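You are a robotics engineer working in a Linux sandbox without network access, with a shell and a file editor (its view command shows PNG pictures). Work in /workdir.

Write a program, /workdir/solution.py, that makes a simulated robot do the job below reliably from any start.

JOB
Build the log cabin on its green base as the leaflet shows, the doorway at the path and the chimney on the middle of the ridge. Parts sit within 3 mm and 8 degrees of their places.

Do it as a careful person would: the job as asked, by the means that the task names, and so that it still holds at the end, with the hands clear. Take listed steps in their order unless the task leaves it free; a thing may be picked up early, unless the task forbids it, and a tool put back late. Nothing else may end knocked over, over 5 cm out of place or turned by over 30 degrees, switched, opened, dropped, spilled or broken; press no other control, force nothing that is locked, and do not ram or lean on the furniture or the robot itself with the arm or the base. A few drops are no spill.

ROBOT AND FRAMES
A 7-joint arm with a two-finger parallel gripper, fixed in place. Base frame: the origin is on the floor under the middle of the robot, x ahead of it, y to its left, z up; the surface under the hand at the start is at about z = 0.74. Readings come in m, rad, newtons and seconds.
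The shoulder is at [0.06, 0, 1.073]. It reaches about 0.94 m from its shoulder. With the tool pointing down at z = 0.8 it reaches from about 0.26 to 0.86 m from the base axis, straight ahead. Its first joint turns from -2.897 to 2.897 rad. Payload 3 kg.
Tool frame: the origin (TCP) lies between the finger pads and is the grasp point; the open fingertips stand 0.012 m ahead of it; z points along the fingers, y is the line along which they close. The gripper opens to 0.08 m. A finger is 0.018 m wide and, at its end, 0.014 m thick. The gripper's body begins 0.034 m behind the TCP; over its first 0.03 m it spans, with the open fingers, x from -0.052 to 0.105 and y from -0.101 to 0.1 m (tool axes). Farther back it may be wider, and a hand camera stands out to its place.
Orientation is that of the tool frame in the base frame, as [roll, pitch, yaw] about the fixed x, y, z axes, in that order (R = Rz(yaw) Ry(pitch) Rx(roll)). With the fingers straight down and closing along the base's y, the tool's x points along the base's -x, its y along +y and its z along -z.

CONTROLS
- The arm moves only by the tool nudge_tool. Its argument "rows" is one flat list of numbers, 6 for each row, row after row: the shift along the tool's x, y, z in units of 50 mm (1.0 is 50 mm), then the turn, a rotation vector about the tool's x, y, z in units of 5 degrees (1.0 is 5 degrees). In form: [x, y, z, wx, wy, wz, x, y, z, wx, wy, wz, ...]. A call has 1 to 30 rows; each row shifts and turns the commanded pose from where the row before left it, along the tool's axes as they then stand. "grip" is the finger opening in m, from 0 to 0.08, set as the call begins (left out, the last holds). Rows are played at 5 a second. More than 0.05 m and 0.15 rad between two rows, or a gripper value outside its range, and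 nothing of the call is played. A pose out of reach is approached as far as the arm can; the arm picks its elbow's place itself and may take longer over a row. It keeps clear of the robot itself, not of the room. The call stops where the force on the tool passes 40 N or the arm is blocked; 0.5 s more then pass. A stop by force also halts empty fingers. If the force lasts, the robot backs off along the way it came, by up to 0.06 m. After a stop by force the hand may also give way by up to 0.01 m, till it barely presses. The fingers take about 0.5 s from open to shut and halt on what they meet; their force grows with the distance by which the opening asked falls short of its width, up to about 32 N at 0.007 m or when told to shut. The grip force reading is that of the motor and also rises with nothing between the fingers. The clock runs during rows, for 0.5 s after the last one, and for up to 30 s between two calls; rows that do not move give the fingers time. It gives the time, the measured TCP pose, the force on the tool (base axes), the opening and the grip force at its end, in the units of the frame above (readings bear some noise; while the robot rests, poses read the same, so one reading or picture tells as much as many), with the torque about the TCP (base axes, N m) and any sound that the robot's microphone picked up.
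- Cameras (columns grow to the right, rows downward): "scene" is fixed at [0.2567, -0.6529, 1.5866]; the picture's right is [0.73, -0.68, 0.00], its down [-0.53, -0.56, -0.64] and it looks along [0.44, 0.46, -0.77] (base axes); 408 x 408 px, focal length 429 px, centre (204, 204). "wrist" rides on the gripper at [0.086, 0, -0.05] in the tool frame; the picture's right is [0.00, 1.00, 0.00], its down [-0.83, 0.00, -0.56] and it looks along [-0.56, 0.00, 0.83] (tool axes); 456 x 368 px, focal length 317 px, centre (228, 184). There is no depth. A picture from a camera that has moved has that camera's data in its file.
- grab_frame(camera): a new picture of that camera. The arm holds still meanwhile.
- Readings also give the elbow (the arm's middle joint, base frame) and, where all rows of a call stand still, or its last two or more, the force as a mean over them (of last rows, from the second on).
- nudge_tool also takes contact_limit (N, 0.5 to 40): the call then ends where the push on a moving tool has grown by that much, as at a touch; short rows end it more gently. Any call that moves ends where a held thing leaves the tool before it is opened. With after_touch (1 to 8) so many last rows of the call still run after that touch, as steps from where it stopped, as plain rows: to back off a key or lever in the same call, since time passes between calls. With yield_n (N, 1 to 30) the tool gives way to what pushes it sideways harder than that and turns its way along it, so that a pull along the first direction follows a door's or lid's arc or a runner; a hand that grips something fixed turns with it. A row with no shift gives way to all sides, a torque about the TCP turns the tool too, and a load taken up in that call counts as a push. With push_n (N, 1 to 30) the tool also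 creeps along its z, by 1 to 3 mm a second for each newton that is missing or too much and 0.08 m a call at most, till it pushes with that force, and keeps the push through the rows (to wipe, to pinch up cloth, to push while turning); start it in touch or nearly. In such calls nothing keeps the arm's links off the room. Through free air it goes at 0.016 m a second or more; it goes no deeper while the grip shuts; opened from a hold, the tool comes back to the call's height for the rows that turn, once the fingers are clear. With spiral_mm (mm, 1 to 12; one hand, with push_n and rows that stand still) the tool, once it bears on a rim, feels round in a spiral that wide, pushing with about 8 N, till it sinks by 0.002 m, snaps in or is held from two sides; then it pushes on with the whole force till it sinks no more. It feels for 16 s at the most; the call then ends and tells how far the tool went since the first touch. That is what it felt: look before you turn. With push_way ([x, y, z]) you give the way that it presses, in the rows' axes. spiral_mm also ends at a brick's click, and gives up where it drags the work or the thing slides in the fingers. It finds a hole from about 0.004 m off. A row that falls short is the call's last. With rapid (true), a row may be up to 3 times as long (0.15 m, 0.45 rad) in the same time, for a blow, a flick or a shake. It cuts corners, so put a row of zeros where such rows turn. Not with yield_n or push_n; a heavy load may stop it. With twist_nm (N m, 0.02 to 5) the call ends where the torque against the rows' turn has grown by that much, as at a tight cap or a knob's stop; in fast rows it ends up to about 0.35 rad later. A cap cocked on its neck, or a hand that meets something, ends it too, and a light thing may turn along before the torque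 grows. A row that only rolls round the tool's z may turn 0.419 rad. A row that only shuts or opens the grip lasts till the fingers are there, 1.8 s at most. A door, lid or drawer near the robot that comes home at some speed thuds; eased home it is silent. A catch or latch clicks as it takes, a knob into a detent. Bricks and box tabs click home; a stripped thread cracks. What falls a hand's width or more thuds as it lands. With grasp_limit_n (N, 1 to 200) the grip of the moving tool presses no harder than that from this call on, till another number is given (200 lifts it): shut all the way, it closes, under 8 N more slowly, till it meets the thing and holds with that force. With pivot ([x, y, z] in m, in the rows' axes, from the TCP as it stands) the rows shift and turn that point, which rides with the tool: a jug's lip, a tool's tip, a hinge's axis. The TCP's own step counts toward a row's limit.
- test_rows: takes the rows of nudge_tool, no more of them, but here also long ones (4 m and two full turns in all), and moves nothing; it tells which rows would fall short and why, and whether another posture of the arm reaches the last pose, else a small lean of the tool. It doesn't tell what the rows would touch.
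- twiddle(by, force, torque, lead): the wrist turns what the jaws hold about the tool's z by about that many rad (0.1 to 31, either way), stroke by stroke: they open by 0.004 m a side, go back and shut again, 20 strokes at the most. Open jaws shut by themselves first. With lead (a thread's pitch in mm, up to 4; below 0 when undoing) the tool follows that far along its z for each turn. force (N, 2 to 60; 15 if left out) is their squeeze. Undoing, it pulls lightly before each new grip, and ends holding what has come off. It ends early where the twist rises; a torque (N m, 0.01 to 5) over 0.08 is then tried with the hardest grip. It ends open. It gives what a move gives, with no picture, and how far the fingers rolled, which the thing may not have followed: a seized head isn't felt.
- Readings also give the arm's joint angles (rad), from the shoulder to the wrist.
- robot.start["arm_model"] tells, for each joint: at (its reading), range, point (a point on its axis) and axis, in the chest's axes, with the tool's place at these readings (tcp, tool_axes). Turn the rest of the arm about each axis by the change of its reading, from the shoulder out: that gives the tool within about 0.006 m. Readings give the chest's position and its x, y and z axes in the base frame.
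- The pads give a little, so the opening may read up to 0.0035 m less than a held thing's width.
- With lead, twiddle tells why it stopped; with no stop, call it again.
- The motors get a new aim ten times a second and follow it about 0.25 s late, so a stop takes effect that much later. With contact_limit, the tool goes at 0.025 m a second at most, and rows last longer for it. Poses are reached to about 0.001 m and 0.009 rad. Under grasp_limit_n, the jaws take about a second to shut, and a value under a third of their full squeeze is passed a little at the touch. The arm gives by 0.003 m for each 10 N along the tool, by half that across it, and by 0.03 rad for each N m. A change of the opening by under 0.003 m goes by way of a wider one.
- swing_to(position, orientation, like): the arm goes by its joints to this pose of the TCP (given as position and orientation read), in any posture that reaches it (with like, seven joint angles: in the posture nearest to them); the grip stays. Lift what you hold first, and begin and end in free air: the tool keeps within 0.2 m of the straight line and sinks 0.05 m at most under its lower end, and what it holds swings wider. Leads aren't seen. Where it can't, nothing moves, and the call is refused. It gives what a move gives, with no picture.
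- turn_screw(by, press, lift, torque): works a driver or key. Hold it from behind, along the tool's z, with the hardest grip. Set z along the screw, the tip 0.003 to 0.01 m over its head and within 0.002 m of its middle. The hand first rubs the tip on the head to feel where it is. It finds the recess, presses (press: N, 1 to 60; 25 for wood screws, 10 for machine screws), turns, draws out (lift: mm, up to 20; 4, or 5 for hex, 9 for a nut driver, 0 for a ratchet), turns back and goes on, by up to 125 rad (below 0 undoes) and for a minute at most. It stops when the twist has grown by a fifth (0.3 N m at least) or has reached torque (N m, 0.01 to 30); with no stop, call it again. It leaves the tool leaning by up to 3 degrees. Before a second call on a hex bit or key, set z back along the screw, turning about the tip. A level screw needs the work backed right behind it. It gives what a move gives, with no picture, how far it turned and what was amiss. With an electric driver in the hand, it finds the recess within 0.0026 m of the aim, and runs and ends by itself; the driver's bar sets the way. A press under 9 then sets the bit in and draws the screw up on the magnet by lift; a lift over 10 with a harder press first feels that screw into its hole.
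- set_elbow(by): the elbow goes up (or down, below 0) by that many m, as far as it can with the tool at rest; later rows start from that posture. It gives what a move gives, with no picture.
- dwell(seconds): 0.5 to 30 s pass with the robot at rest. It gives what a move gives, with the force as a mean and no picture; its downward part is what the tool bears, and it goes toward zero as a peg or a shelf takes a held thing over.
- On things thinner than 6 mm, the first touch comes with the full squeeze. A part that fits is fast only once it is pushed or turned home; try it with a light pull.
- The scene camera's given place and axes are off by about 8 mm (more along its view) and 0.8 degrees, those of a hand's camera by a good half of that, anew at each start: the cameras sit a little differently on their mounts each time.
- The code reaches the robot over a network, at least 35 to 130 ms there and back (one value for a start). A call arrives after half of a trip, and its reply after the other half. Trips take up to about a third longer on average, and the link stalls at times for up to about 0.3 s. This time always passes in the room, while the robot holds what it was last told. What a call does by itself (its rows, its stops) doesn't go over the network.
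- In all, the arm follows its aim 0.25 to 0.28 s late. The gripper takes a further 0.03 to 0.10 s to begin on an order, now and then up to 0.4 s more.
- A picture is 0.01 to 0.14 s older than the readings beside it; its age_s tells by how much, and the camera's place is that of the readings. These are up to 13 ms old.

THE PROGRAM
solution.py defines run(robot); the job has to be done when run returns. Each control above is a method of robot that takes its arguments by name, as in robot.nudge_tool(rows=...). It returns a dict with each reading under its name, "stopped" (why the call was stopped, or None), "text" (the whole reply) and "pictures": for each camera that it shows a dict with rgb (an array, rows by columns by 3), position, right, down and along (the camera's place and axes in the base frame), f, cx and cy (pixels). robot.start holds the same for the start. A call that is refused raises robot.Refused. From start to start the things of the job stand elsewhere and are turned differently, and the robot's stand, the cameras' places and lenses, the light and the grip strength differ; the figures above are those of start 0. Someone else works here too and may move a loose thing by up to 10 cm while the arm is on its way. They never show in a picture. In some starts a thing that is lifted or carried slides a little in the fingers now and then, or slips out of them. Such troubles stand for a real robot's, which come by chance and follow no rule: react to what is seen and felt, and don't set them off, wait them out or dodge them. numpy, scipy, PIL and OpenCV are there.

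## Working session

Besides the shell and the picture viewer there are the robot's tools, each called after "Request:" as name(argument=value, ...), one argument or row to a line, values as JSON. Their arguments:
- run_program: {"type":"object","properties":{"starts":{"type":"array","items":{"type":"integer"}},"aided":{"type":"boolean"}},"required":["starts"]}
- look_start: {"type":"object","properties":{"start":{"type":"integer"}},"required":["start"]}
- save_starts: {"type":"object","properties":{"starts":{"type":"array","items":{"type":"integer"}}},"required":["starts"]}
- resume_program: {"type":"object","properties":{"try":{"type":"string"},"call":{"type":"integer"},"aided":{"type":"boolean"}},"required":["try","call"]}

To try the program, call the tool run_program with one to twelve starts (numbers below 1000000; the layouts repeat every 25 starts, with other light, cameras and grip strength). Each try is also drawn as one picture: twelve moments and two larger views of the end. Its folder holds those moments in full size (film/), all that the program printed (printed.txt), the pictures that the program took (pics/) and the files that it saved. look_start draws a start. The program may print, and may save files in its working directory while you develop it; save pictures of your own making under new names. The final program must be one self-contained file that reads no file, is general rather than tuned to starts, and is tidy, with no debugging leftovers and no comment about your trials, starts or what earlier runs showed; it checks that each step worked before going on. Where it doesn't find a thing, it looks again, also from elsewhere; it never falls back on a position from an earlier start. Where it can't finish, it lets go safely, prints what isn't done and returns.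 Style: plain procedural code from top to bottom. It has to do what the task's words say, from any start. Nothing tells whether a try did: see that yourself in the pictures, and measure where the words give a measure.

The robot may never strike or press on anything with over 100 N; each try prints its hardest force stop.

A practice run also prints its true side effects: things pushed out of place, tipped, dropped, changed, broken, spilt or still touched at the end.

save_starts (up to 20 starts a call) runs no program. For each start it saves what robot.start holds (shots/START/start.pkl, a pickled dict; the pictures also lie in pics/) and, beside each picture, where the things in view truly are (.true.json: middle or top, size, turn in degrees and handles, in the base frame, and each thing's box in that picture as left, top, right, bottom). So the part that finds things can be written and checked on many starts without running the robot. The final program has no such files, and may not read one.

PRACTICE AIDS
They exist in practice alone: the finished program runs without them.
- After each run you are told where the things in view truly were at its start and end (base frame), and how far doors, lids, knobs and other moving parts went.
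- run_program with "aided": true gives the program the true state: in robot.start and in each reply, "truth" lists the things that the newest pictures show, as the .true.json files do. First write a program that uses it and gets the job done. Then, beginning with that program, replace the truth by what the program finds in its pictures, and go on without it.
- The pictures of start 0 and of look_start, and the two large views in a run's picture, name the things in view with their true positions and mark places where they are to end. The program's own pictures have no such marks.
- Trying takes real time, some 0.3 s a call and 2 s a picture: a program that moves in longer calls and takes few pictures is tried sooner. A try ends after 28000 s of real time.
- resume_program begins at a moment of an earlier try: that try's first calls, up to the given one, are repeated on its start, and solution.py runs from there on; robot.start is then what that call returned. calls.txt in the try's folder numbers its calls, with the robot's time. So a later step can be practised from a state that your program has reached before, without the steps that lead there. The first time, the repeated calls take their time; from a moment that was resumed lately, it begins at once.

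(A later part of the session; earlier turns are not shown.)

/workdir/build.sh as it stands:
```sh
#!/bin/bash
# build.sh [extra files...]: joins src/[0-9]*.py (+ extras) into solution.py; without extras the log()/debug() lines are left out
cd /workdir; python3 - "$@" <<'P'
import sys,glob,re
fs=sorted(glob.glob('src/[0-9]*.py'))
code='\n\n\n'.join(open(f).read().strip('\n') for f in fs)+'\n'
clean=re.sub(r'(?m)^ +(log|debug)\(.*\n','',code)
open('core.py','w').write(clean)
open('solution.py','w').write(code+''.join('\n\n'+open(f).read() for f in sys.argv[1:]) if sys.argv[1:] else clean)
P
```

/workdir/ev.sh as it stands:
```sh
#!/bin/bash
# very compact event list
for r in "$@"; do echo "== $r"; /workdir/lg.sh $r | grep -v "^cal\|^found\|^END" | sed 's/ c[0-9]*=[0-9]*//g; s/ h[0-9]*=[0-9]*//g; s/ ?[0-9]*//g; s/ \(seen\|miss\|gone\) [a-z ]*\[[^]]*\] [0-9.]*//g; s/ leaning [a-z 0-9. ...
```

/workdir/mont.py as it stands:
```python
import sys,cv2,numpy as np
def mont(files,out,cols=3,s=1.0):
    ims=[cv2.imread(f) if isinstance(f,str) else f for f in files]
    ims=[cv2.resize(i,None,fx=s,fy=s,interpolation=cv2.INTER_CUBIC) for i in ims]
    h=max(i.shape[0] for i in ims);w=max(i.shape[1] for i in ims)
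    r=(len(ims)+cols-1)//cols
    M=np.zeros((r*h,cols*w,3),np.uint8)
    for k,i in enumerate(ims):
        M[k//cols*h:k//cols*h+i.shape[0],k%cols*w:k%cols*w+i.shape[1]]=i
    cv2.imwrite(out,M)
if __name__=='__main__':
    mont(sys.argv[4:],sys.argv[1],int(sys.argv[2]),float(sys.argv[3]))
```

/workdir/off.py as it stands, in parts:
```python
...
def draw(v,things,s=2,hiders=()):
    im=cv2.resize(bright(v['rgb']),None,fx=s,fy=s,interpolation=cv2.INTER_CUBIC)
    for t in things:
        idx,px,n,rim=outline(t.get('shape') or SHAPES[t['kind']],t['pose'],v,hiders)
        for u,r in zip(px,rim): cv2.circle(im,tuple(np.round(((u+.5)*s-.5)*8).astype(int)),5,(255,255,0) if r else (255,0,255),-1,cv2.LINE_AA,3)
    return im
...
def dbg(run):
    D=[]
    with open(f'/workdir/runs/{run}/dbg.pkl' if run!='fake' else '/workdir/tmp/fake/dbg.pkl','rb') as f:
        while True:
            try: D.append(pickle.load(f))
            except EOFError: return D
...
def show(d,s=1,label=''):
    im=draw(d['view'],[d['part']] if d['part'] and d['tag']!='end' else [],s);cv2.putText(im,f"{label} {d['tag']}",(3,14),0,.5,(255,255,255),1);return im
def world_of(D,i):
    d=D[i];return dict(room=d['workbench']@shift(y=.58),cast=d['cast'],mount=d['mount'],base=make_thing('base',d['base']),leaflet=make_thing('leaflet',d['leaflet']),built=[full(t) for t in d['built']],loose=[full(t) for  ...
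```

Request:
run_program(
  starts=[188,198],
)

```text
start 188: the program ran to its end; ended at 105 s after 49 calls; force stops 0; side effects: none; picture: runs/050_start188/film.png
truly, at the start (base frame, m): cabin base middle [0.479, 0.57, 0.757], turned -41.0 degrees; side wall log middle [0.126, 0.543, 0.75], turned -53.0 degrees; side wall log middle [0.204, 0.718, 0.759], turned -45.0 degrees; side wall log middle [0.236, 0.75, 0.759], turned -45.0 degrees; side wall log middle [0.244, 0.806, 0.759], turned -54.0 degrees; side wall log middle [0.3, 0.814, 0.759], turned -45.0 degrees; side wall log middle [0.344, 0.83, 0.759], turned 138.0 degrees; door log middle [0.159, 0.599, 0.75], turned 161.0 degrees; end wall log middle [0.522, 0.344, 0.759], turned -45.0 degrees; door log middle [0.321, 0.634, 0.759], turned 70.0 degrees; end wall log middle [0.554, 0.376, 0.759], turned -45.0 degrees; door log middle [0.376, 0.686, 0.759], turned -45.0 degrees; end wall log middle [0.586, 0.407, 0.759], turned -45.0 degrees; door log middle [0.428, 0.706, 0.759], turned 159.0 degrees; end wall log middle [0.618, 0.439, 0.759], turned -45.0 degrees; cabin gable middle [0.65, 0.47, 0.77], turned -45.0 degrees
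truly, at the end (base frame, m): cabin base middle [0.479, 0.57, 0.757], turned -41.0 degrees; side wall log middle [0.126, 0.543, 0.75], turned -53.0 degrees; side wall log middle [0.204, 0.718, 0.759], turned -45.0 degrees; side wall log middle [0.236, 0.75, 0.759], turned -45.0 degrees; side wall log middle [0.244, 0.806, 0.759], turned -54.0 degrees; side wall log middle [0.3, 0.814, 0.759], turned -45.0 degrees; side wall log middle [0.344, 0.83, 0.759], turned 138.0 degrees; door log middle [0.159, 0.599, 0.75], turned 161.0 degrees; end wall log middle [0.522, 0.344, 0.759], turned -45.0 degrees; door log middle [0.321, 0.634, 0.759], turned 70.0 degrees; end wall log middle [0.554, 0.376, 0.759], turned -45.0 degrees; door log middle [0.376, 0.686, 0.759], turned -45.0 degrees; end wall log middle [0.586, 0.407, 0.759], turned -45.0 degrees; door log middle [0.428, 0.706, 0.759], turned 159.0 degrees; end wall log middle [0.618, 0.439, 0.759], turned -45.0 degrees; cabin gable middle [0.65, 0.47, 0.77], turned -45.0 degrees
Not done. Still to be placed: door log, door log, end log, side log, side log, door log, door log, end log, side log, side log, end log, end log, side log, side log, gable, gable, roof panel, roof panel, chimney

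start 198: the program ran to its end; ended at 104 s after 46 calls; force stops 0; side effects: none; picture: runs/050_start198/film.png
truly, at the start (base frame, m): cabin base middle [0.659, -0.134, 0.757], turned -90.0 degrees; side wall log middle [0.49, 0.144, 0.755], turned 163.0 degrees; side wall log middle [0.607, 0.175, 0.759], turned -84.0 degrees; side wall log middle [0.652, 0.18, 0.759], turned -84.0 degrees; side wall log middle [0.697, 0.184, 0.759], turned -84.0 degrees; side wall log middle [0.742, 0.188, 0.759], turned -84.0 degrees; side wall log middle [0.791, 0.2, 0.759], turned -74.0 degrees; door log middle [0.478, -0.034, 0.75], turned -131.0 degrees; end wall log middle [0.5, -0.326, 0.75], turned 105.0 degrees; door log middle [0.647, 0.035, 0.759], turned 86.0 degrees; end wall log middle [0.602, -0.329, 0.759], turned -90.0 degrees; door log middle [0.678, -0.023, 0.75], turned -7.0 degrees; end wall log middle [0.647, -0.329, 0.759], turned -90.0 degrees; door log middle [0.805, 0.034, 0.759], turned 147.0 degrees; end wall log middle [0.692, -0.329, 0.759], turned -90.0 degrees; cabin gable middle [0.737, -0.329, 0.77], turned -90.0 degrees
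truly, at the end (base frame, m): cabin base middle [0.659, -0.134, 0.757], turned -90.0 degrees; side wall log middle [0.49, 0.144, 0.755], turned 163.0 degrees; side wall log middle [0.607, 0.175, 0.759], turned -84.0 degrees; side wall log middle [0.652, 0.18, 0.759], turned -84.0 degrees; side wall log middle [0.697, 0.184, 0.759], turned -84.0 degrees; side wall log middle [0.742, 0.188, 0.759], turned -84.0 degrees; side wall log middle [0.791, 0.2, 0.759], turned -74.0 degrees; door log middle [0.478, -0.034, 0.75], turned -131.0 degrees; end wall log middle [0.5, -0.326, 0.75], turned 105.0 degrees; door log middle [0.647, 0.035, 0.759], turned 86.0 degrees; end wall log middle [0.602, -0.329, 0.759], turned -90.0 degrees; door log middle [0.678, -0.023, 0.75], turned -7.0 degrees; end wall log middle [0.647, -0.329, 0.759], turned -90.0 degrees; door log middle [0.805, 0.034, 0.759], turned 147.0 degrees; end wall log middle [0.692, -0.329, 0.759], turned -90.0 degrees; cabin gable middle [0.737, -0.329, 0.77], turned -90.0 degrees
Not done. Still to be placed: door log, door log, end log, side log, side log, door log, door log, end log, side log, side log, end log, end log, side log, side log, gable, gable, roof panel, roof panel, chimney
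```

```bash
cd /workdir && cut -c1-150 runs/050_start188/log.txt runs/050_start198/log.txt | grep -v "^~"; ./build.sh x_dbg.py
```

```text
spot (408, 408, 3) []
spot (368, 456, 3) []
spot (368, 456, 3) []
spot (368, 456, 3) [array([0.48, 0.58, 0.76])]
spot (368, 456, 3) [array([0.48, 0.58, 0.76])]
cal [0. 0. 0. 0. 0. 0. 0.83 0.88 0.82 0.88 0.84 0.78]
   0 survey
found 19 black 0 mount [-5.2 3. 6. -0. 0.2 0.2] [489.4 581.3 764.1]
END 105.3 
spot (408, 408, 3) []
spot (368, 456, 3) [array([0.67, -0.13, 0.76])]
spot (368, 456, 3) [array([0.67, -0.13, 0.76])]
cal [0. 0. 0. 0. 0. 0. 0.81 0.88 0.84 0.84 0.83 0.77]
   0 survey
found 19 black 0 mount [-0.9 1.3 4.7 -0.2 -0.1 -0.4] [674. -134.3 765.]
END 103.7 
```

Request:
run_program(
  starts=[53,199,1227,2229,3230,4232,5234,6235,7236,8241,9242,10243],
)

```text
start 53: the program ran to its end; ended at 827 s after 459 calls; force stops 0; side effects: none; picture: runs/051_start53/film.png
truly, at the start (base frame, m): cabin base middle [0.688, -0.037, 0.757], turned -84.0 degrees; side wall log middle [0.488, 0.258, 0.756], turned 174.0 degrees; side wall log middle [0.601, 0.275, 0.759], turned -92.0 degrees; side wall log middle [0.645, 0.274, 0.759], turned -92.0 degrees; side wall log middle [0.69, 0.273, 0.759], turned -92.0 degrees; side wall log middle [0.735, 0.271, 0.759], turned -92.0 degrees; side wall log middle [0.78, 0.27, 0.759], turned -92.0 degrees; door log middle [0.48, 0.146, 0.75], turned 78.0 degrees; end wall log middle [0.557, -0.229, 0.759], turned -90.0 degrees; door log middle [0.603, 0.119, 0.759], turned -141.0 degrees; end wall log middle [0.602, -0.25, 0.759], turned 96.0 degrees; door log middle [0.695, 0.128, 0.759], turned -92.0 degrees; end wall log middle [0.647, -0.229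, 0.759], turned -90.0 degrees; door log middle [0.757, 0.127, 0.759], turned -92.0 degrees; end wall log middle [0.692, -0.229, 0.759], turned -90.0 degrees; cabin gable middle [0.466, -0.186, 0.762], turned -68.0 degrees
truly, at the end (base frame, m): cabin base middle [0.688, -0.037, 0.757], turned -84.0 degrees; side wall log middle [0.707, -0.076, 0.803], turned -174.0 degrees; side wall log middle [0.699, 0.004, 0.803], turned -174.0 degrees; side wall log middle [0.699, 0.004, 0.783], turned -174.0 degrees; side wall log middle [0.707, -0.076, 0.783], turned -174.0 degrees; side wall log middle [0.707, -0.075, 0.822], turned -175.0 degrees; side wall log middle [0.699, 0.004, 0.822], turned -175.0 degrees; door log middle [0.629, -0.003, 0.793], turned 96.0 degrees; end wall log middle [0.633, -0.042, 0.812], turned -84.0 degrees; door log middle [0.628, -0.003, 0.774], turned 96.0 degrees; end wall log middle [0.774, -0.029, 0.774], turned 95.0 degrees; door log middle [0.636, -0.083, 0.774], turned -84.0 degrees; end wall log middle [0.774, -0.029, 0.812], turned -85.0 degrees; door log middle [0.636, -0.082, 0.793], turned -84.0 degrees; end wall log middle [0.774, -0.029, 0.793], turned -84.0 degrees; cabin gable middle [0.774, -0.028, 0.843], turned 95.0 degrees
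The cabin is built.

start 199: the program ran to its end; ended at 1175 s after 660 calls; force stops 0; side effects: none; picture: runs/051_start199/film.png
truly, at the start (base frame, m): cabin base middle [0.534, 0.484, 0.757], turned -45.0 degrees; side wall log middle [0.224, 0.594, 0.756], turned 149.0 degrees; side wall log middle [0.274, 0.655, 0.759], turned -46.0 degrees; side wall log middle [0.307, 0.686, 0.759], turned -46.0 degrees; side wall log middle [0.339, 0.717, 0.759], turned -46.0 degrees; side wall log middle [0.371, 0.749, 0.759], turned -46.0 degrees; side wall log middle [0.378, 0.818, 0.759], turned -47.0 degrees; door log middle [0.281, 0.443, 0.75], turned 126.0 degrees; end wall log middle [0.47, 0.236, 0.75], turned -55.0 degrees; door log middle [0.369, 0.533, 0.759], turned -121.0 degrees; end wall log middle [0.623, 0.299, 0.759], turned -45.0 degrees; door log middle [0.426, 0.625, 0.759], turned 162.0 degrees; end wall log middle [0.655, 0.331, 0.759], turned -45.0 degrees; door log middle [0.526, 0.628, 0.75], turned -136.0 degrees; end wall log middle [0.687, 0.363, 0.759], turned -45.0 degrees; cabin gable middle [0.719, 0.395, 0.77], turned -45.0 degrees
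truly, at the end (base frame, m): cabin base middle [0.534, 0.484, 0.757], turned -45.0 degrees; side wall log middle [0.573, 0.467, 0.783], turned 45.0 degrees; side wall log middle [0.573, 0.467, 0.803], turned -135.0 degrees; side wall log middle [0.516, 0.523, 0.783], turned -135.0 degrees; side wall log middle [0.516, 0.523, 0.803], turned -135.0 degrees; side wall log middle [0.516, 0.524, 0.822], turned -135.0 degrees; door log middle [0.466, 0.472, 0.774], turned 135.0 degrees; end wall log middle [0.594, 0.545, 0.774], turned -45.0 degrees; end wall log middle [0.494, 0.445, 0.812], turned -45.0 degrees; door log middle [0.466, 0.473, 0.793], turned -45.0 degrees; end wall log middle [0.594, 0.546, 0.793], turned -45.0 degrees; door log middle [0.523, 0.416, 0.793], turned -45.0 degrees; end wall log middle [0.595, 0.545, 0.812], turned -44.0 degrees; cabin gable middle [0.594, 0.546, 0.843], turned -45.0 degrees; roof panel middle [0.521, 0.519, 0.853], turned 45.0 degrees; cabin gable middle [0.494, 0.445, 0.843], turned -45.0 degrees
The cabin is built.

start 1227: the program ran to its end; ended at 1123 s after 649 calls; force stops 3, the hardest at 50 N; side effects: none; picture: runs/051_start1227/film.png
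truly, at the start (base frame, m): cabin base middle [0.627, 0.016, 0.757], turned -88.0 degrees; side wall log middle [0.427, 0.357, 0.755], turned -176.0 degrees; side wall log middle [0.553, 0.315, 0.759], turned -93.0 degrees; side wall log middle [0.598, 0.313, 0.759], turned -93.0 degrees; side wall log middle [0.642, 0.311, 0.759], turned -93.0 degrees; side wall log middle [0.687, 0.308, 0.759], turned -93.0 degrees; side wall log middle [0.732, 0.306, 0.759], turned -93.0 degrees; door log middle [0.458, 0.142, 0.747], turned -59.0 degrees; end wall log middle [0.507, -0.179, 0.759], turned -90.0 degrees; door log middle [0.57, 0.156, 0.759], turned -120.0 degrees; end wall log middle [0.552, -0.179, 0.759], turned -90.0 degrees; door log middle [0.66, 0.141, 0.759], turned 16.0 degrees; end wall log middle [0.603, -0.157, 0.759], turned 102.0 degrees; door log middle [0.716, 0.178, 0.759], turned 122.0 degrees; end wall log middle [0.642, -0.179, 0.759], turned -90.0 degrees; cabin gable middle [0.789, -0.183, 0.759], turned -98.0 degrees
truly, at the end (base frame, m): cabin base middle [0.627, 0.016, 0.757], turned -88.0 degrees; side wall log middle [0.643, -0.023, 0.783], turned -178.0 degrees; side wall log middle [0.64, 0.057, 0.783], turned -178.0 degrees; side wall log middle [0.64, 0.056, 0.803], turned -178.0 degrees; side wall log middle [0.643, -0.024, 0.803], turned -178.0 degrees; side wall log middle [0.643, -0.023, 0.822], turned -178.0 degrees; side wall log middle [0.64, 0.057, 0.822], turned -178.0 degrees; door log middle [0.569, 0.054, 0.793], turned -88.0 degrees; end wall log middle [0.712, 0.02, 0.793], turned -88.0 degrees; door log middle [0.569, 0.054, 0.774], turned 92.0 degrees; end wall log middle [0.712, 0.019, 0.774], turned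 -88.0 degrees; door log middle [0.572, -0.026, 0.774], turned -88.0 degrees; end wall log middle [0.571, 0.014, 0.812], turned 92.0 degrees; door log middle [0.572, -0.026, 0.793], turned 93.0 degrees; end wall log middle [0.713, 0.019, 0.812], turned -88.0 degrees; cabin gable middle [0.57, 0.014, 0.843], turned -88.0 degrees
The cabin is built.

start 2229: the program ran to its end; ended at 1330 s after 671 calls; force stops 0; side effects: none; picture: runs/051_start2229/film.png
truly, at the start (base frame, m): cabin base middle [0.62, -0.085, 0.757], turned -90.0 degrees; side wall log middle [0.436, 0.223, 0.755], turned -160.0 degrees; side wall log middle [0.553, 0.213, 0.759], turned -90.0 degrees; side wall log middle [0.598, 0.213, 0.759], turned -90.0 degrees; side wall log middle [0.643, 0.213, 0.759], turned -90.0 degrees; side wall log middle [0.688, 0.213, 0.759], turned -90.0 degrees; side wall log middle [0.733, 0.213, 0.759], turned -90.0 degrees; door log middle [0.473, 0.064, 0.755], turned -12.0 degrees; end wall log middle [0.49, -0.237, 0.759], turned 123.0 degrees; door log middle [0.605, 0.037, 0.759], turned -3.0 degrees; end wall log middle [0.552, -0.279, 0.759], turned -90.0 degrees; door log middle [0.704, 0.089, 0.759], turned 124.0 degrees; end wall log middle [0.599, -0.295, 0.759], turned 80.0 degrees; door log middle [0.772, 0.093, 0.75], turned 88.0 degrees; end wall log middle [0.642, -0.279, 0.759], turned -90.0 degrees; cabin gable middle [0.687, -0.279, 0.77], turned -90.0 degrees
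truly, at the end (base frame, m): cabin base middle [0.619, -0.085, 0.757], turned -90.0 degrees; side wall log middle [0.634, -0.045, 0.803], turned -180.0 degrees; side wall log middle [0.634, -0.045, 0.783], turned -180.0 degrees; side wall log middle [0.634, -0.045, 0.822], turned -180.0 degrees; end wall log middle [0.706, -0.084, 0.793], turned -90.0 degrees; door log middle [0.563, -0.045, 0.774], turned -90.0 degrees; end wall log middle [0.564, -0.085, 0.812], turned -90.0 degrees; door log middle [0.564, -0.045, 0.793], turned 90.0 degrees; end wall log middle [0.705, -0.084, 0.774], turned 90.0 degrees; end wall log middle [0.706, -0.085, 0.812], turned -90.0 degrees; cabin gable middle [0.706, -0.084, 0.843], turned -90.0 degrees; roof panel middle [0.635, -0.051, 0.853], turned 0.0 degrees; cabin gable middle [0.563, -0.085, 0.843], turned -90.0 degrees; roof panel middle [0.635, -0.118, 0.853], turned 0.0 degrees; chimney middle [0.635, -0.084, 0.884], turned -90.0 degrees; wall log board middle [0.62, 0.175, 0.744], turned -90.0 degrees
The cabin is built.

start 3230: the program ran to its end; ended at 1027 s after 580 calls; force stops 0; side effects: none; picture: runs/051_start3230/film.png
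truly, at the start (base frame, m): cabin base middle [0.624, -0.041, 0.757], turned -89.0 degrees; side wall log middle [0.425, 0.302, 0.754], turned 40.0 degrees; side wall log middle [0.553, 0.263, 0.759], turned -90.0 degrees; side wall log middle [0.598, 0.263, 0.759], turned -90.0 degrees; side wall log middle [0.63, 0.273, 0.759], turned 86.0 degrees; side wall log middle [0.688, 0.263, 0.759], turned -90.0 degrees; side wall log middle [0.733, 0.263, 0.759], turned -90.0 degrees; door log middle [0.417, 0.17, 0.75], turned -50.0 degrees; end wall log middle [0.507, -0.229, 0.759], turned -90.0 degrees; door log middle [0.572, 0.134, 0.759], turned 34.0 degrees; end wall log middle [0.552, -0.229, 0.759], turned -90.0 degrees; door log middle [0.636, 0.082, 0.755], turned 124.0 degrees; end wall log middle [0.604, -0.245, 0.759], turned 94.0 degrees; door log middle [0.728, 0.117, 0.759], turned -139.0 degrees; end wall log middle [0.642, -0.229, 0.759], turned -90.0 degrees; cabin gable middle [0.687, -0.229, 0.77], turned -90.0 degrees
truly, at the end (base frame, m): cabin base middle [0.624, -0.041, 0.757], turned -89.0 degrees; side wall log middle [0.638, -0.002, 0.803], turned 1.0 degrees; side wall log middle [0.64, -0.081, 0.803], turned -179.0 degrees; side wall log middle [0.639, -0.082, 0.822], turned -179.0 degrees; side wall log middle [0.637, -0.002, 0.822], turned 1.0 degrees; side wall log middle [0.64, -0.081, 0.783], turned -179.0 degrees; side wall log middle [0.638, -0.001, 0.783], turned -179.0 degrees; door log middle [0.569, -0.082, 0.793], turned -89.0 degrees; end wall log middle [0.71, -0.04, 0.793], turned -89.0 degrees; door log middle [0.568, -0.082, 0.774], turned -89.0 degrees; end wall log middle [0.71, -0.04, 0.774], turned -89.0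 degrees; door log middle [0.567, -0.002, 0.793], turned -89.0 degrees; end wall log middle [0.71, -0.041, 0.812], turned 91.0 degrees; door log middle [0.567, -0.002, 0.774], turned 91.0 degrees; end wall log middle [0.568, -0.043, 0.812], turned -89.0 degrees; cabin gable middle [0.71, -0.04, 0.843], turned -89.0 degrees
The cabin is built.

start 4232: the program ran to its end; ended at 1976 s after 1236 calls; force stops 0; side effects: none; picture: runs/051_start4232/film.png
truly, at the start (base frame, m): cabin base middle [0.608, -0.089, 0.757], turned -86.0 degrees; side wall log middle [0.478, 0.237, 0.758], turned 118.0 degrees; side wall log middle [0.552, 0.218, 0.759], turned -91.0 degrees; side wall log middle [0.597, 0.217, 0.759], turned -91.0 degrees; side wall log middle [0.639, 0.248, 0.759], turned -97.0 degrees; side wall log middle [0.687, 0.216, 0.759], turned -91.0 degrees; side wall log middle [0.796, 0.258, 0.755], turned 45.0 degrees; door log middle [0.493, 0.102, 0.759], turned 31.0 degrees; end wall log middle [0.507, -0.279, 0.759], turned -90.0 degrees; door log middle [0.573, 0.058, 0.759], turned 144.0 degrees; end wall log middle [0.552, -0.279, 0.759], turned -90.0 degrees; door log middle [0.632, 0.086, 0.759], turned -101.0 degrees; end wall log middle [0.597, -0.279, 0.759], turned -90.0 degrees; door log middle [0.694, 0.058, 0.759], turned -91.0 degrees; end wall log middle [0.642, -0.279, 0.759], turned -90.0 degrees; cabin gable middle [0.416, -0.269, 0.762], turned 90.0 degrees
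truly, at the end (base frame, m): cabin base middle [0.511, -0.081, 0.757], turned -86.0 degrees; side wall log middle [0.524, -0.039, 0.783], turned 4.0 degrees; side wall log middle [0.529, -0.119, 0.783], turned -176.0 degrees; side wall log middle [0.522, -0.04, 0.824], turned -176.0 degrees; side wall log middle [0.53, -0.119, 0.822], turned -176.0 degrees; side wall log middle [0.53, -0.119, 0.803], turned -175.0 degrees; side wall log middle [0.595, -0.043, 0.812], turned 95.0 degrees; door log middle [0.459, -0.125, 0.793], turned -85.0 degrees; end wall log middle [0.456, -0.085, 0.812], turned -85.0 degrees; door log middle [0.459, -0.124, 0.774], turned 94.0 degrees; end wall log middle [0.598, -0.074, 0.774], turned -86.0 degrees; door log middle [0.453, -0.045, 0.774], turned -86.0 degrees; end wall log middle [0.492, -0.042, 0.803], turned -175.0 degrees; door log middle [0.453, -0.045, 0.793], turned -85.0 degrees; end wall log middle [0.598, -0.073, 0.793], turned -86.0 degrees; cabin gable middle [0.416, -0.269, 0.762], turned 90.0 degrees
Not done. Still to be placed: side log, gable, gable, roof panel, roof panel, chimney

start 5234: the program ran to its end; ended at 995 s after 507 calls; force stops 0; side effects: none; picture: runs/051_start5234/film.png
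truly, at the start (base frame, m): cabin base middle [0.665, -0.099, 0.757], turned -88.0 degrees; side wall log middle [0.548, 0.2, 0.759], turned -85.0 degrees; side wall log middle [0.593, 0.204, 0.759], turned -85.0 degrees; side wall log middle [0.638, 0.208, 0.759], turned -85.0 degrees; side wall log middle [0.682, 0.212, 0.759], turned -85.0 degrees; side wall log middle [0.727, 0.216, 0.759], turned -85.0 degrees; side wall log middle [0.772, 0.22, 0.759], turned -85.0 degrees; door log middle [0.462, 0.08, 0.75], turned -90.0 degrees; end wall log middle [0.475, -0.257, 0.75], turned -76.0 degrees; door log middle [0.614, 0.045, 0.759], turned 147.0 degrees; end wall log middle [0.607, -0.292, 0.759], turned -91.0 degrees; door log middle [0.704, 0.069, 0.759], turned -85.0 degrees; end wall log middle [0.652, -0.293, 0.759], turned -91.0 degrees; door log middle [0.766, 0.075, 0.759], turned -85.0 degrees; end wall log middle [0.697, -0.293, 0.759], turned -91.0 degrees; cabin gable middle [0.562, -0.475, 0.77], turned -94.0 degrees
truly, at the end (base frame, m): cabin base middle [0.665, -0.099, 0.757], turned -88.0 degrees; side wall log middle [0.682, -0.138, 0.803], turned -178.0 degrees; side wall log middle [0.682, -0.138, 0.822], turned -178.0 degrees; side wall log middle [0.679, -0.058, 0.803], turned -178.0 degrees; side wall log middle [0.682, -0.138, 0.783], turned -178.0 degrees; side wall log middle [0.679, -0.058, 0.783], turned -178.0 degrees; side wall log middle [0.679, -0.058, 0.822], turned -178.0 degrees; door log middle [0.608, -0.061, 0.793], turned -88.0 degrees; end wall log middle [0.609, -0.101, 0.812], turned 92.0 degrees; door log middle [0.611, -0.141, 0.793], turned 92.0 degrees; end wall log middle [0.752, -0.096, 0.774],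 turned -88.0 degrees; door log middle [0.611, -0.141, 0.774], turned -88.0 degrees; end wall log middle [0.751, -0.096, 0.812], turned -88.0 degrees; door log middle [0.608, -0.061, 0.774], turned -88.0 degrees; end wall log middle [0.751, -0.096, 0.793], turned -88.0 degrees; cabin gable middle [0.751, -0.095, 0.843], turned -88.0 degrees
The cabin is built.

start 6235: the program ran to its end; ended at 1009 s after 573 calls; force stops 0; side effects: none; picture: runs/051_start6235/film.png
truly, at the start (base frame, m): cabin base middle [0.493, 0.519, 0.757], turned -40.0 degrees; side wall log middle [0.101, 0.573, 0.75], turned 18.0 degrees; side wall log middle [0.24, 0.683, 0.759], turned -45.0 degrees; side wall log middle [0.272, 0.715, 0.759], turned -45.0 degrees; side wall log middle [0.304, 0.746, 0.759], turned -45.0 degrees; side wall log middle [0.336, 0.778, 0.759], turned -45.0 degrees; side wall log middle [0.367, 0.81, 0.759], turned -45.0 degrees; door log middle [0.255, 0.5, 0.75], turned -19.0 degrees; end wall log middle [0.437, 0.26, 0.75], turned 112.0 degrees; door log middle [0.305, 0.573, 0.759], turned 89.0 degrees; end wall log middle [0.576, 0.357, 0.759], turned 143.0 degrees; door log middle [0.402, 0.641, 0.759], turned 31.0 degrees; end wall log middle [0.62, 0.367, 0.759], turned -45.0 degrees; door log middle [0.479, 0.707, 0.759], turned 172.0 degrees; end wall log middle [0.652, 0.398, 0.759], turned -45.0 degrees; cabin gable middle [0.683, 0.43, 0.77], turned -45.0 degrees
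truly, at the end (base frame, m): cabin base middle [0.493, 0.519, 0.757], turned -40.0 degrees; side wall log middle [0.472, 0.557, 0.783], turned -130.0 degrees; side wall log middle [0.534, 0.506, 0.803], turned -130.0 degrees; side wall log middle [0.534, 0.505, 0.783], turned -130.0 degrees; side wall log middle [0.472, 0.557, 0.803], turned -130.0 degrees; side wall log middle [0.534, 0.506, 0.822], turned -130.0 degrees; side wall log middle [0.472, 0.557, 0.822], turned -130.0 degrees; door log middle [0.488, 0.451, 0.774], turned -40.0 degrees; end wall log middle [0.548, 0.586, 0.774], turned 140.0 degrees; door log middle [0.427, 0.502, 0.793], turned -40.0 degrees; end wall log middle [0.458, 0.476, 0.812], turned 141.0 degrees; door log middle [0.427, 0.502, 0.774], turned 140.0 degrees; end wall log middle [0.549, 0.586, 0.812], turned -39.0 degrees; door log middle [0.489, 0.45, 0.793], turned 141.0 degrees; end wall log middle [0.548, 0.586, 0.793], turned -40.0 degrees; cabin gable middle [0.549, 0.586, 0.843], turned -40.0 degrees
The cabin is built.

start 7236: the program ran to its end; ended at 906 s after 474 calls; force stops 0; side effects: none; picture: runs/051_start7236/film.png
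truly, at the start (base frame, m): cabin base middle [0.679, 0.018, 0.757], turned -86.0 degrees; side wall log middle [0.464, 0.289, 0.754], turned -155.0 degrees; side wall log middle [0.591, 0.316, 0.759], turned -86.0 degrees; side wall log middle [0.636, 0.319, 0.759], turned -86.0 degrees; side wall log middle [0.681, 0.322, 0.759], turned -86.0 degrees; side wall log middle [0.74, 0.338, 0.759], turned -72.0 degrees; side wall log middle [0.82, 0.323, 0.747], turned -88.0 degrees; door log middle [0.532, 0.217, 0.755], turned 159.0 degrees; end wall log middle [0.488, -0.21, 0.754], turned 161.0 degrees; door log middle [0.614, 0.181, 0.759], turned -47.0 degrees; end wall log middle [0.597, -0.195, 0.759], turned -87.0 degrees; door log middle [0.712, 0.163, 0.759], turned 18.0 degrees; end wall log middle [0.642, -0.193, 0.759], turned -87.0 degrees; door log middle [0.795, 0.192, 0.759], turned 61.0 degrees; end wall log middle [0.687, -0.191, 0.759], turned -87.0 degrees; cabin gable middle [0.38, -0.262, 0.762], turned 117.0 degrees
truly, at the end (base frame, m): cabin base middle [0.679, 0.018, 0.757], turned -86.0 degrees; side wall log middle [0.691, 0.059, 0.803], turned -176.0 degrees; side wall log middle [0.691, 0.059, 0.783], turned -177.0 degrees; side wall log middle [0.697, -0.021, 0.803], turned -176.0 degrees; side wall log middle [0.697, -0.021, 0.783], turned -177.0 degrees; side wall log middle [0.697, -0.021, 0.822], turned -176.0 degrees; side wall log middle [0.692, 0.059, 0.822], turned -176.0 degrees; end wall log middle [0.765, 0.024, 0.812], turned -86.0 degrees; end wall log middle [0.765, 0.024, 0.793], turned -86.0 degrees; door log middle [0.62, 0.054, 0.793], turned -87.0 degrees; end wall log middle [0.765, 0.023, 0.774], turned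 -86.0 degrees; door log middle [0.62, 0.055, 0.774], turned 93.0 degrees; end wall log middle [0.623, 0.015, 0.812], turned -87.0 degrees; cabin gable middle [0.433, -0.219, 0.759], turned 117.0 degrees; roof panel middle [0.695, -0.32, 0.76], turned 3.0 degrees; cabin gable middle [0.765, 0.024, 0.844], turned -86.0 degrees
Not done. Still to be placed: gable, roof panel, roof panel, chimney

start 8241: the program ran to its end; ended at 1090 s after 602 calls; force stops 0; side effects: none; picture: runs/051_start8241/film.png
truly, at the start (base frame, m): cabin base middle [0.692, 0.019, 0.757], turned -94.0 degrees; side wall log middle [0.496, 0.349, 0.756], turned 29.0 degrees; side wall log middle [0.602, 0.313, 0.759], turned -90.0 degrees; side wall log middle [0.647, 0.313, 0.759], turned -90.0 degrees; side wall log middle [0.692, 0.313, 0.759], turned -90.0 degrees; side wall log middle [0.737, 0.313, 0.759], turned -90.0 degrees; side wall log middle [0.837, 0.404, 0.747], turned -63.0 degrees; door log middle [0.588, 0.183, 0.759], turned -25.0 degrees; end wall log middle [0.491, -0.147, 0.75], turned -101.0 degrees; door log middle [0.639, 0.169, 0.759], turned -90.0 degrees; end wall log middle [0.589, -0.192, 0.759], turned 67.0 degrees; door log middle [0.747, 0.183, 0.759], turned -22.0 degrees; end wall log middle [0.648, -0.179, 0.759], turned -90.0 degrees; door log middle [0.803, 0.159, 0.759], turned 68.0 degrees; end wall log middle [0.693, -0.179, 0.759], turned -90.0 degrees; cabin gable middle [0.739, -0.166, 0.77], turned -86.0 degrees
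truly, at the end (base frame, m): cabin base middle [0.692, 0.019, 0.757], turned -94.0 degrees; side wall log middle [0.704, -0.022, 0.783], turned -4.0 degrees; side wall log middle [0.704, -0.022, 0.803], turned 176.0 degrees; side wall log middle [0.709, 0.058, 0.803], turned 176.0 degrees; side wall log middle [0.704, -0.021, 0.822], turned 176.0 degrees; side wall log middle [0.709, 0.058, 0.783], turned 176.0 degrees; side wall log middle [0.71, 0.059, 0.822], turned 176.0 degrees; door log middle [0.633, -0.016, 0.793], turned -94.0 degrees; end wall log middle [0.636, 0.023, 0.812], turned -94.0 degrees; door log middle [0.639, 0.063, 0.774], turned -94.0 degrees; end wall log middle [0.777, 0.013, 0.774], turned 86.0 degrees; door log middle [0.633, -0.017, 0.774], turned -94.0 degrees; end wall log middle [0.777, 0.014, 0.793], turned -94.0 degrees; door log middle [0.638, 0.064, 0.793], turned 86.0 degrees; end wall log middle [0.778, 0.014, 0.812], turned -94.0 degrees; cabin gable middle [0.778, 0.014, 0.843], turned -94.0 degrees
The cabin is built.

start 9242: the program ran to its end; ended at 876 s after 492 calls; force stops 0; side effects: none; picture: runs/051_start9242/film.png
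truly, at the start (base frame, m): cabin base middle [0.534, 0.484, 0.757], turned -45.0 degrees; side wall log middle [0.253, 0.602, 0.759], turned -50.0 degrees; side wall log middle [0.275, 0.655, 0.759], turned -47.0 degrees; side wall log middle [0.308, 0.686, 0.759], turned -47.0 degrees; side wall log middle [0.341, 0.716, 0.759], turned -47.0 degrees; side wall log middle [0.374, 0.747, 0.759], turned -47.0 degrees; side wall log middle [0.406, 0.778, 0.759], turned -47.0 degrees; door log middle [0.23, 0.493, 0.75], turned 171.0 degrees; end wall log middle [0.589, 0.241, 0.759], turned -32.0 degrees; door log middle [0.385, 0.532, 0.759], turned 61.0 degrees; end wall log middle [0.59, 0.315, 0.759], turned -37.0 degrees; door log middle [0.447, 0.631, 0.759], turned 6.0 degrees; end wall log middle [0.655, 0.331, 0.759], turned -45.0 degrees; door log middle [0.526, 0.655, 0.759], turned -150.0 degrees; end wall log middle [0.687, 0.363, 0.759], turned -45.0 degrees; cabin gable middle [0.448, 0.224, 0.762], turned -45.0 degrees
truly, at the end (base frame, m): cabin base middle [0.534, 0.484, 0.757], turned -45.0 degrees; side wall log middle [0.573, 0.467, 0.783], turned -135.0 degrees; side wall log middle [0.517, 0.523, 0.783], turned -135.0 degrees; side wall log middle [0.573, 0.467, 0.803], turned -135.0 degrees; side wall log middle [0.517, 0.523, 0.803], turned -135.0 degrees; side wall log middle [0.573, 0.467, 0.822], turned -135.0 degrees; end wall log middle [0.595, 0.545, 0.793], turned -45.0 degrees; door log middle [0.466, 0.473, 0.774], turned -45.0 degrees; end wall log middle [0.494, 0.445, 0.812], turned -45.0 degrees; end wall log middle [0.595, 0.545, 0.774], turned -45.0 degrees; door log middle [0.466, 0.473, 0.793], turned -45.0 degrees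; end wall log middle [0.595, 0.545, 0.812], turned -45.0 degrees; cabin gable middle [0.595, 0.546, 0.843], turned -45.0 degrees; roof panel middle [0.521, 0.52, 0.853], turned 45.0 degrees; cabin gable middle [0.494, 0.446, 0.843], turned -45.0 degrees; roof panel middle [0.568, 0.473, 0.853], turned 45.0 degrees
The cabin is built.

start 10243: the program ran to its end; ended at 980 s after 565 calls; force stops 0; side effects: none; picture: runs/051_start10243/film.png
truly, at the start (base frame, m): cabin base middle [0.565, 0.445, 0.757], turned -47.0 degrees; side wall log middle [0.272, 0.595, 0.759], turned -46.0 degrees; side wall log middle [0.304, 0.626, 0.759], turned -46.0 degrees; side wall log middle [0.336, 0.657, 0.759], turned -46.0 degrees; side wall log middle [0.369, 0.689, 0.759], turned -46.0 degrees; side wall log middle [0.401, 0.72, 0.759], turned -46.0 degrees; side wall log middle [0.434, 0.751, 0.759], turned -46.0 degrees; door log middle [0.336, 0.405, 0.75], turned -122.0 degrees; end wall log middle [0.6, 0.211, 0.75], turned -46.0 degrees; door log middle [0.426, 0.522, 0.759], turned 141.0 degrees; end wall log middle [0.659, 0.264, 0.759], turned -45.0 degrees; door log middle [0.492, 0.598, 0.759], turned -117.0 degrees; end wall log middle [0.69, 0.296, 0.759], turned -45.0 degrees; door log middle [0.527, 0.664, 0.759], turned -30.0 degrees; end wall log middle [0.722, 0.328, 0.759], turned -45.0 degrees; cabin gable middle [0.647, 0.227, 0.77], turned 140.0 degrees
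truly, at the end (base frame, m): cabin base middle [0.565, 0.445, 0.757], turned -47.0 degrees; side wall log middle [0.549, 0.484, 0.803], turned -136.0 degrees; side wall log middle [0.549, 0.484, 0.783], turned -136.0 degrees; side wall log middle [0.604, 0.426, 0.822], turned -136.0 degrees; side wall log middle [0.604, 0.426, 0.783], turned -137.0 degrees; side wall log middle [0.604, 0.426, 0.803], turned -136.0 degrees; side wall log middle [0.549, 0.484, 0.822], turned -136.0 degrees; door log middle [0.552, 0.377, 0.793], turned 134.0 degrees; end wall log middle [0.525, 0.406, 0.812], turned -46.0 degrees; door log middle [0.552, 0.378, 0.774], turned 133.0 degrees; end wall log middle [0.628, 0.504, 0.812], turned 134.0 degrees; door log middle [0.497, 0.435, 0.774], turned 133.0 degrees; end wall log middle [0.628, 0.504, 0.793], turned -47.0 degrees; door log middle [0.497, 0.435, 0.793], turned -47.0 degrees; end wall log middle [0.628, 0.504, 0.774], turned -46.0 degrees; cabin gable middle [0.628, 0.504, 0.843], turned 134.0 degrees
The cabin is built.
```

```bash
cd /workdir && ./lg.sh 051_start4232 all | sed 's/ leaning [a-z 0-9.-]*\[[^]]*\]//g' | cut -c1-330 | sed -n 1,24p; echo; ./lg.sh 051_start7236 | sed 's/ leaning [a-z 0-9.-]*\[[^]]*\]//g' | cut -c1-420 | tail -7; N=1500 ./ev.sh 051_start1227
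```

```text
cal [0. 0. 0. 0.63 0.64 0.5 0.83 0.82 0.65 0. 0. 0.02] unwound [-0.7 -0.4 0.4 2.3 0.2 1.2 -0.2]
cal [0. 0. 0. 0. 0. 0. 0.84 0.87 0.85 0.89 0.85 0.77] 0 survey
found 19 black 0 mount [-0.3 4.8 -2.7 -0.2 0.1 0.1] [526.2 -79. 764.8]
0d t114 (573,58): c1=90 c2=88 h3=70 S3.5 R3.3 R-0.2 k4=80
1d t181 (632,86): c5=89 c6=88 h7=71 S-0.6 k8=81
2e t215 (552,-278): c9=92 c10=92 h11=74 S3.0 R-0.5 k12=85
3s t247 (552,218): c13=83 c14=85 h15=72(4/4) S3.5 R-1.0 k16=74
4s t285 (478,237): c17=87 c18=86 h19=71 S2.7 R-0.1 k20=75
5d t323 (493,102): c21=83 c22=73 h23=56 S4.7 R-0.1 k24=69
6d t358 (694,58): c25=88 c26=86 h27=56 S3.7 R-0.2 k28=69
7e t390 (642,-278): c29=89 c30=91 h31=68 S-0.1 k32=67
8s t420 (687,216): c33=83 c34=87 h35=65 S3.5 R-0.5 k36=74
9s t462 (597,-247): c37=59 blocked [-0.9 -1.6 -51. -0.1 -0.2 -0.1] [0.2, -0.3, 0.1] ?38 ?39 seen side log [598.2 -247.9 755.9] 0.54
9s t480 (598,-247): c40=60 c41=90 h42=65 S-1.8 k43=48
10e t522 (507,-278): c44=92 c45=91 h46=66 S-0.4 k47=69
11e t554 (774,235): c48=68 c49=88 h50=65 S-1.1 k51=60 k52=56 k53=56
12s t601 (638,248): c54=86 c55=86 h56=65 S0.6 k57=71
13s t641 (597,217): c58=83 c59=87 h60=65 S2.1 k61=71(2/2) k62=71(2/2) k63=69(2/2) WRONG [13]
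13s t691 (523,-39): c64=81 c65=57 c66=78 h67=65 S4.8 R4.6 R4.3 R4.5 h68=66 S3.4 R1.4 k69=71(2/2) k70=72(2/2) k71=68(2/2) WRONG [13]
13s t752 (523,-38): c72=75 c73=60 c74=75 h75=63(4/5) S0.6 k76=72(2/2) k77=73(2/2) k78=71(2/2) WRONG [13]
13s t802 (523,-39): c79=74 c80=65 c81=75 h82=65 S3.3 R3.3 R3.0 R3.4 h83=64 S4.4 R1.5 k84=72(2/2) k85=72(2/2) k86=68(2/2) WRONG [13]
13s t868 (522,-38): c87=76 c88=63 c89=76 h90=64 S4.4 R4.4 R4.2 R4.4 h91=63 S3.2 R0.8 k92=72(3/2) k93=73(2/2) k94=69(2/2) WRONG [13]
13s t932 (523,-38): c95=77 c96=63 c97=76 h98=68 S3.1 R1.2 k99=74(2/2) k100=74(2/2) k101=69(2/2) WRONG [13]
13s t983 (524,-39): c102=75 c103=62 c104=76 h105=63 S4.3 R3.9 R4.2 R4.0 h106=66 S1.6 k107=71(3/2) k108=72(2/2) k109=69(2/2) WRONG [13]

9s t457 (464,289): c47=73 c48=91 SHORT [0.4 0.4 0.2 2.5 -0.3 0.2 0.4] [446.3 280.2 786.7] stopped in row 1: the held thing left th DROPPED 472.8 [445.9 279.6 811.2] 0.0001 ?49 ?50 seen side log [462.4 288.4 755.5] 0.84 k51=69
12s t590 (739,337): c64=83 c65=89 h66=67(4/4) S-0.5 k67=69
13s t624 (820,322) up0.0,1.0*: c68=79 stroke [-0.5 -2.5 0.3] [0.3, -0.2, 4.8] ?69 ?70 seen side log [829.2 227.9 747.9] 0.78
13s t661 (829,227) up-0.0,1.0*: c71=75 aside h72=75 SHORT [0.2 1. 0.1 1.2 0.2 0.8 1.5] [818.8 271.5 847.9] stopped in row 7: the held thing left th DROPPED 686.4 [818.8 271.5 847.9] 0.0 ?73 ?74 seen side log [808. 240. 750.] 0.72 k75=70 k76=66
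14g t751 (379,-261): c81=80 c82=74 SHORT [-0.8 0. 0.2 2.6 -0. 0.6 0.1] [439.2 -246.2 898.] stopped in row 10: the held thing left t DROPPED 770.6 [436.2 -247.8 923.8] 0.0003 ?83 ?84 seen gable [433.4 -218.6 759.6] 0.92 k85=60
14g t785 (776,-185): c86=89 c87=75 h88=90 S0.2 k89=86 seen roof panel [695.3 -319.9 760.9] 0.81 seen roof panel [594. -489.1 753.4] 0.86 seen gable [432.8 -218.3 760.3] 0.88 seen chimney [558.8 -333.1 771.] 0.84 ?90 ?91
END 906.2 side 0.56 [0.4 -0.9 -1.5] 0.9 | side 0.38 [0.5 -0. -0.2] 0.6 | end 0.42 [-0.3 -0.9 -0.6] 0.5 | end 0.48 [-0.1 -0.4 -0.6] 0.2 | side 0.54 [1. -0.4 -0.2] 0.3 | side 0.56 [0.9 -0.3 -0.3] 0.1 | gabl 0.83 [0.1 -0.6 -0.2] 0.3
== 051_start1227
6d t320 (457,142) up-0.0,1.0*: aside S-1.5;15g t691 (788,-183) up0.0,0.8*: FORCE 696.0 stopped in row 14: the force on the tool passed its limit at 40 N (the readings are from after the stop); ;15g t704 (791,-184) up0.0,1.0*: FORCE 715.5 stopped in row 3: the force on the tool passed its limit at 40 N (the readings are from after the stop); t;15g t725 (791,-184) up0.0,1.0*: FORCE 737.2 stopped in row 3: the force on the tool passed its limit at 50 N (the readings are from after the stop); t;15g t747 (791,-184) up-0.0,1.0*: blocked [0.6 1. -13.5 -0.1 0.2 0.2] [-1.8, 0.7, 0.1] stopped in row 5: the force on the tool;15g t775 (791,-184) up-0.0,1.0*: stroke [0.2 2.4 0.2] [-0.9, 1.5, 3.7];15g t800 (799,-201) up-0.0,1.0*: aside S0.7;15g t844 (485,-225) up-0.0,0.9*: stroke [0.17 0.28 -0.44] [0.2, -0.5, 0.5];17r t946 (709,-462)*: aside(1/6) S0.4;18c t1029 (461,-428) up-0.0,1.0*: aside S-0.2;
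```

```bash
cd /workdir && grep -n "seen\|miss\|leaning" runs/051_start4232/log.txt | head -32 | cut -c1-90; cat > tmp/t1.py <<'E'
import sys;sys.path.insert(0,'/workdir')
from off import *
D=dbg('051_start4232');w=world_of(D,0)
ims=[draw(v,w['loose']+[w['leaflet']],1) for v in [D[0]['view'][i] for i in (0,1,2,7,9)]]+[show(D[i],1,str(i)) for i in (40,41,48)]
D=dbg('051_start7236');w=world_of(D,89)
ims+=[draw(D[i]['view'],w['loose']+w['boards'],1) for i in (83,84)]
D=dbg('051_start1227');print([(i,d['tag'],d['clock']) for i,d in enumerate(D) if 680<d['clock']<790])
mont(ims,'/workdir/tmp/a.png',4,1)
E
python3 tmp/t1.py; grep -A40 "^15 gable t 691" runs/051_start1227/log.txt | grep -v "search\|seen" | cut -c1-330 | sed 's/stopped in row \([0-9]*\).*\(\[.*\] \[\)/row \1 \2/' | head -24
```

```text
38:~   seen roof panel [661.4 -431.6 761.2] 0.82
39:~   seen roof panel [549. -560.4 757.] 0.86
40:~   seen gable [416.2 -269. 762.] 0.91
41:~   seen gable [741.3 -282.6 771.2] 0.87
42:~   seen side log [552. 218.1 758.9] 0.83
43:~   seen side log [597. 217.6 759.1] 0.86
44:~   seen side log [478. 237.6 757.5] 0.77
45:~   seen side log [638.6 248.4 759.5] 0.85
46:~   seen side log [687.2 216.6 758.8] 0.85
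47:~   miss side log [552.4 -274.6 759.2] 0.24
48:~   miss side log [552.4 -274.6 759.2] 0.24
49:~   seen side log [597.4 -247.7 759.3] 0.68
50:~   seen end log [552.6 -278.8 759.3] 0.83
51:~   seen end log [642.4 -278.8 759.6] 0.85
52:~   seen end log [507.6 -278.7 759.2] 0.84
53:~   seen end log [774.8 235.8 757.2] 0.78
54:~   seen door log [573.3 58.7 758.6] 0.8
55:~   seen door log [632.5 86.4 758.7] 0.81
56:~   seen door log [493.4 102.6 759.2] 0.78
57:~   seen door log [694.1 58.8 758.9] 0.83
58:~   seen chimney [455.1 -475.3 755.4] 0.88
212:   leaning side log 0.31 0.54 [-0.04 -0.05 1.]
213:   seen side log [598.2 -247.9 755.9] 0.54
[(68, 'check', 691.3), (69, 'search', 700.0), (70, 'search', 704.1), (71, 'search', 721.5), (72, 'search', 725.6), (73, 'search', 743.2), (74, 'search', 747.4), (75, 'close', 760.3), (76, 'search', 770.9), (77, 'search', 775.1), (78, 'close', 784.6)]
15 gable t 691.3 from [788.8 -183.3 759.7] [0.01 0.79 0.61] stroke [-23.6 2.9 15.5] [-0.21 0.03 -0.98]
   FORCE 696.0 row 14 [0.3, -0.2, -0.1] [787.8 -183.4 859.6]
   SHORT [-0.1 1.1 -0.2 0.8 0.2 1.4 -1.7] [787.8 -183.4 859.6] stopped in row 14: the force on the tool
~   SHORT [0. 0.8 -0.5 1.1 0.3 1.4 -0.2] [752. -173.9 949.9] 
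~   SHORT [0. 0.8 -0.4 1.2 -0.1 1.3 -1.4] [778.8 -204.7 973.7] 
15 gable t 704.1 from [791.2 -184.7 748.1] [0. 1. -0.] grasp [0. -15. 0.] [0. 1. -0.] 63 [0. -0.88 0.47] False
   FORCE 715.5 row 3 [0.0, 0.2, 0.5] [789.8 -187.2 818.6]
   SHORT [0.2 1.1 -0.6 1.2 0.6 1. 1.2] [789.8 -187.2 818.6] stopped in row 3: the force on the tool 
   blocked [-2.6 -0.9 -55.5 0.1 0. -0.] [0.0, 0.2, 0.5] stopped in row 3: the force on the tool 
~   SHORT [0. 0.9 -0.4 1.1 0.3 1.4 -0.2] [754.9 -174.9 950.9] 
~   SHORT [-0. 0.8 -0.3 1.1 -0.1 1.3 -1.4] [782.8 -204.2 973.2] 
15 gable t 725.6 from [791.2 -184.7 748.] [0. 1. -0.] grasp [0. -11.9 1.2] [0. 0.99 -0.14] 49 [0. -0.88 0.47] False
   FORCE 737.2 row 3 [-0.5, -0.5, -1.0] [805.5 -197. 836.6]
   SHORT [0.1 1.1 -0.6 1. 0.6 1.2 1.3] [805.5 -197. 836.6] stopped in row 3: the force on the tool 
   blocked [-9.2 4.3 -78.1 -5.8 0.2 1.] [-0.5, -0.5, -1.0] stopped in row 3: the force on the tool 
~   SHORT [-0. 0.9 -0.4 1. 0.3 1.5 -0.2] [757. -174. 955.7] 
~   SHORT [-0. 0.9 -0.3 1. -0.1 1.3 -1.4] [786.1 -203. 978.9] 
15 gable t 747.4 from [791.1 -184.7 748.5] [-0. 1. 0.] grasp [2.6 -14.8 0.] [-0.17 0.98 -0.] 63 [0. -1. 0.] False
~   SHORT [0. 1.1 -0.5 1.2 0.7 1.1 1.2] [787.9 -193.3 818.5] 
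   75 close [-0.7 1.1 0.6 -0.2 -0. 0.3] 0.79
   blocked [0.6 1. -13.5 -0.1 0.2 0.2] [-1.8, 0.7, 0.1] stopped in row 5: the force on the tool 
~   SHORT [-0. 0.8 -0.3 1.1 0.2 1.4 -0.1] [754.5 -174. 950.1] 
~   SHORT [-0. 0.8 -0.3 1.1 -0.1 1.3 -1.4] [783.5 -203.5 973.6] 
15 gable t 775.1 from [791.1 -184.6 747.9] [-0. 1. -0.] stroke [10. -20. 0.] [0. 0. -1.]
```

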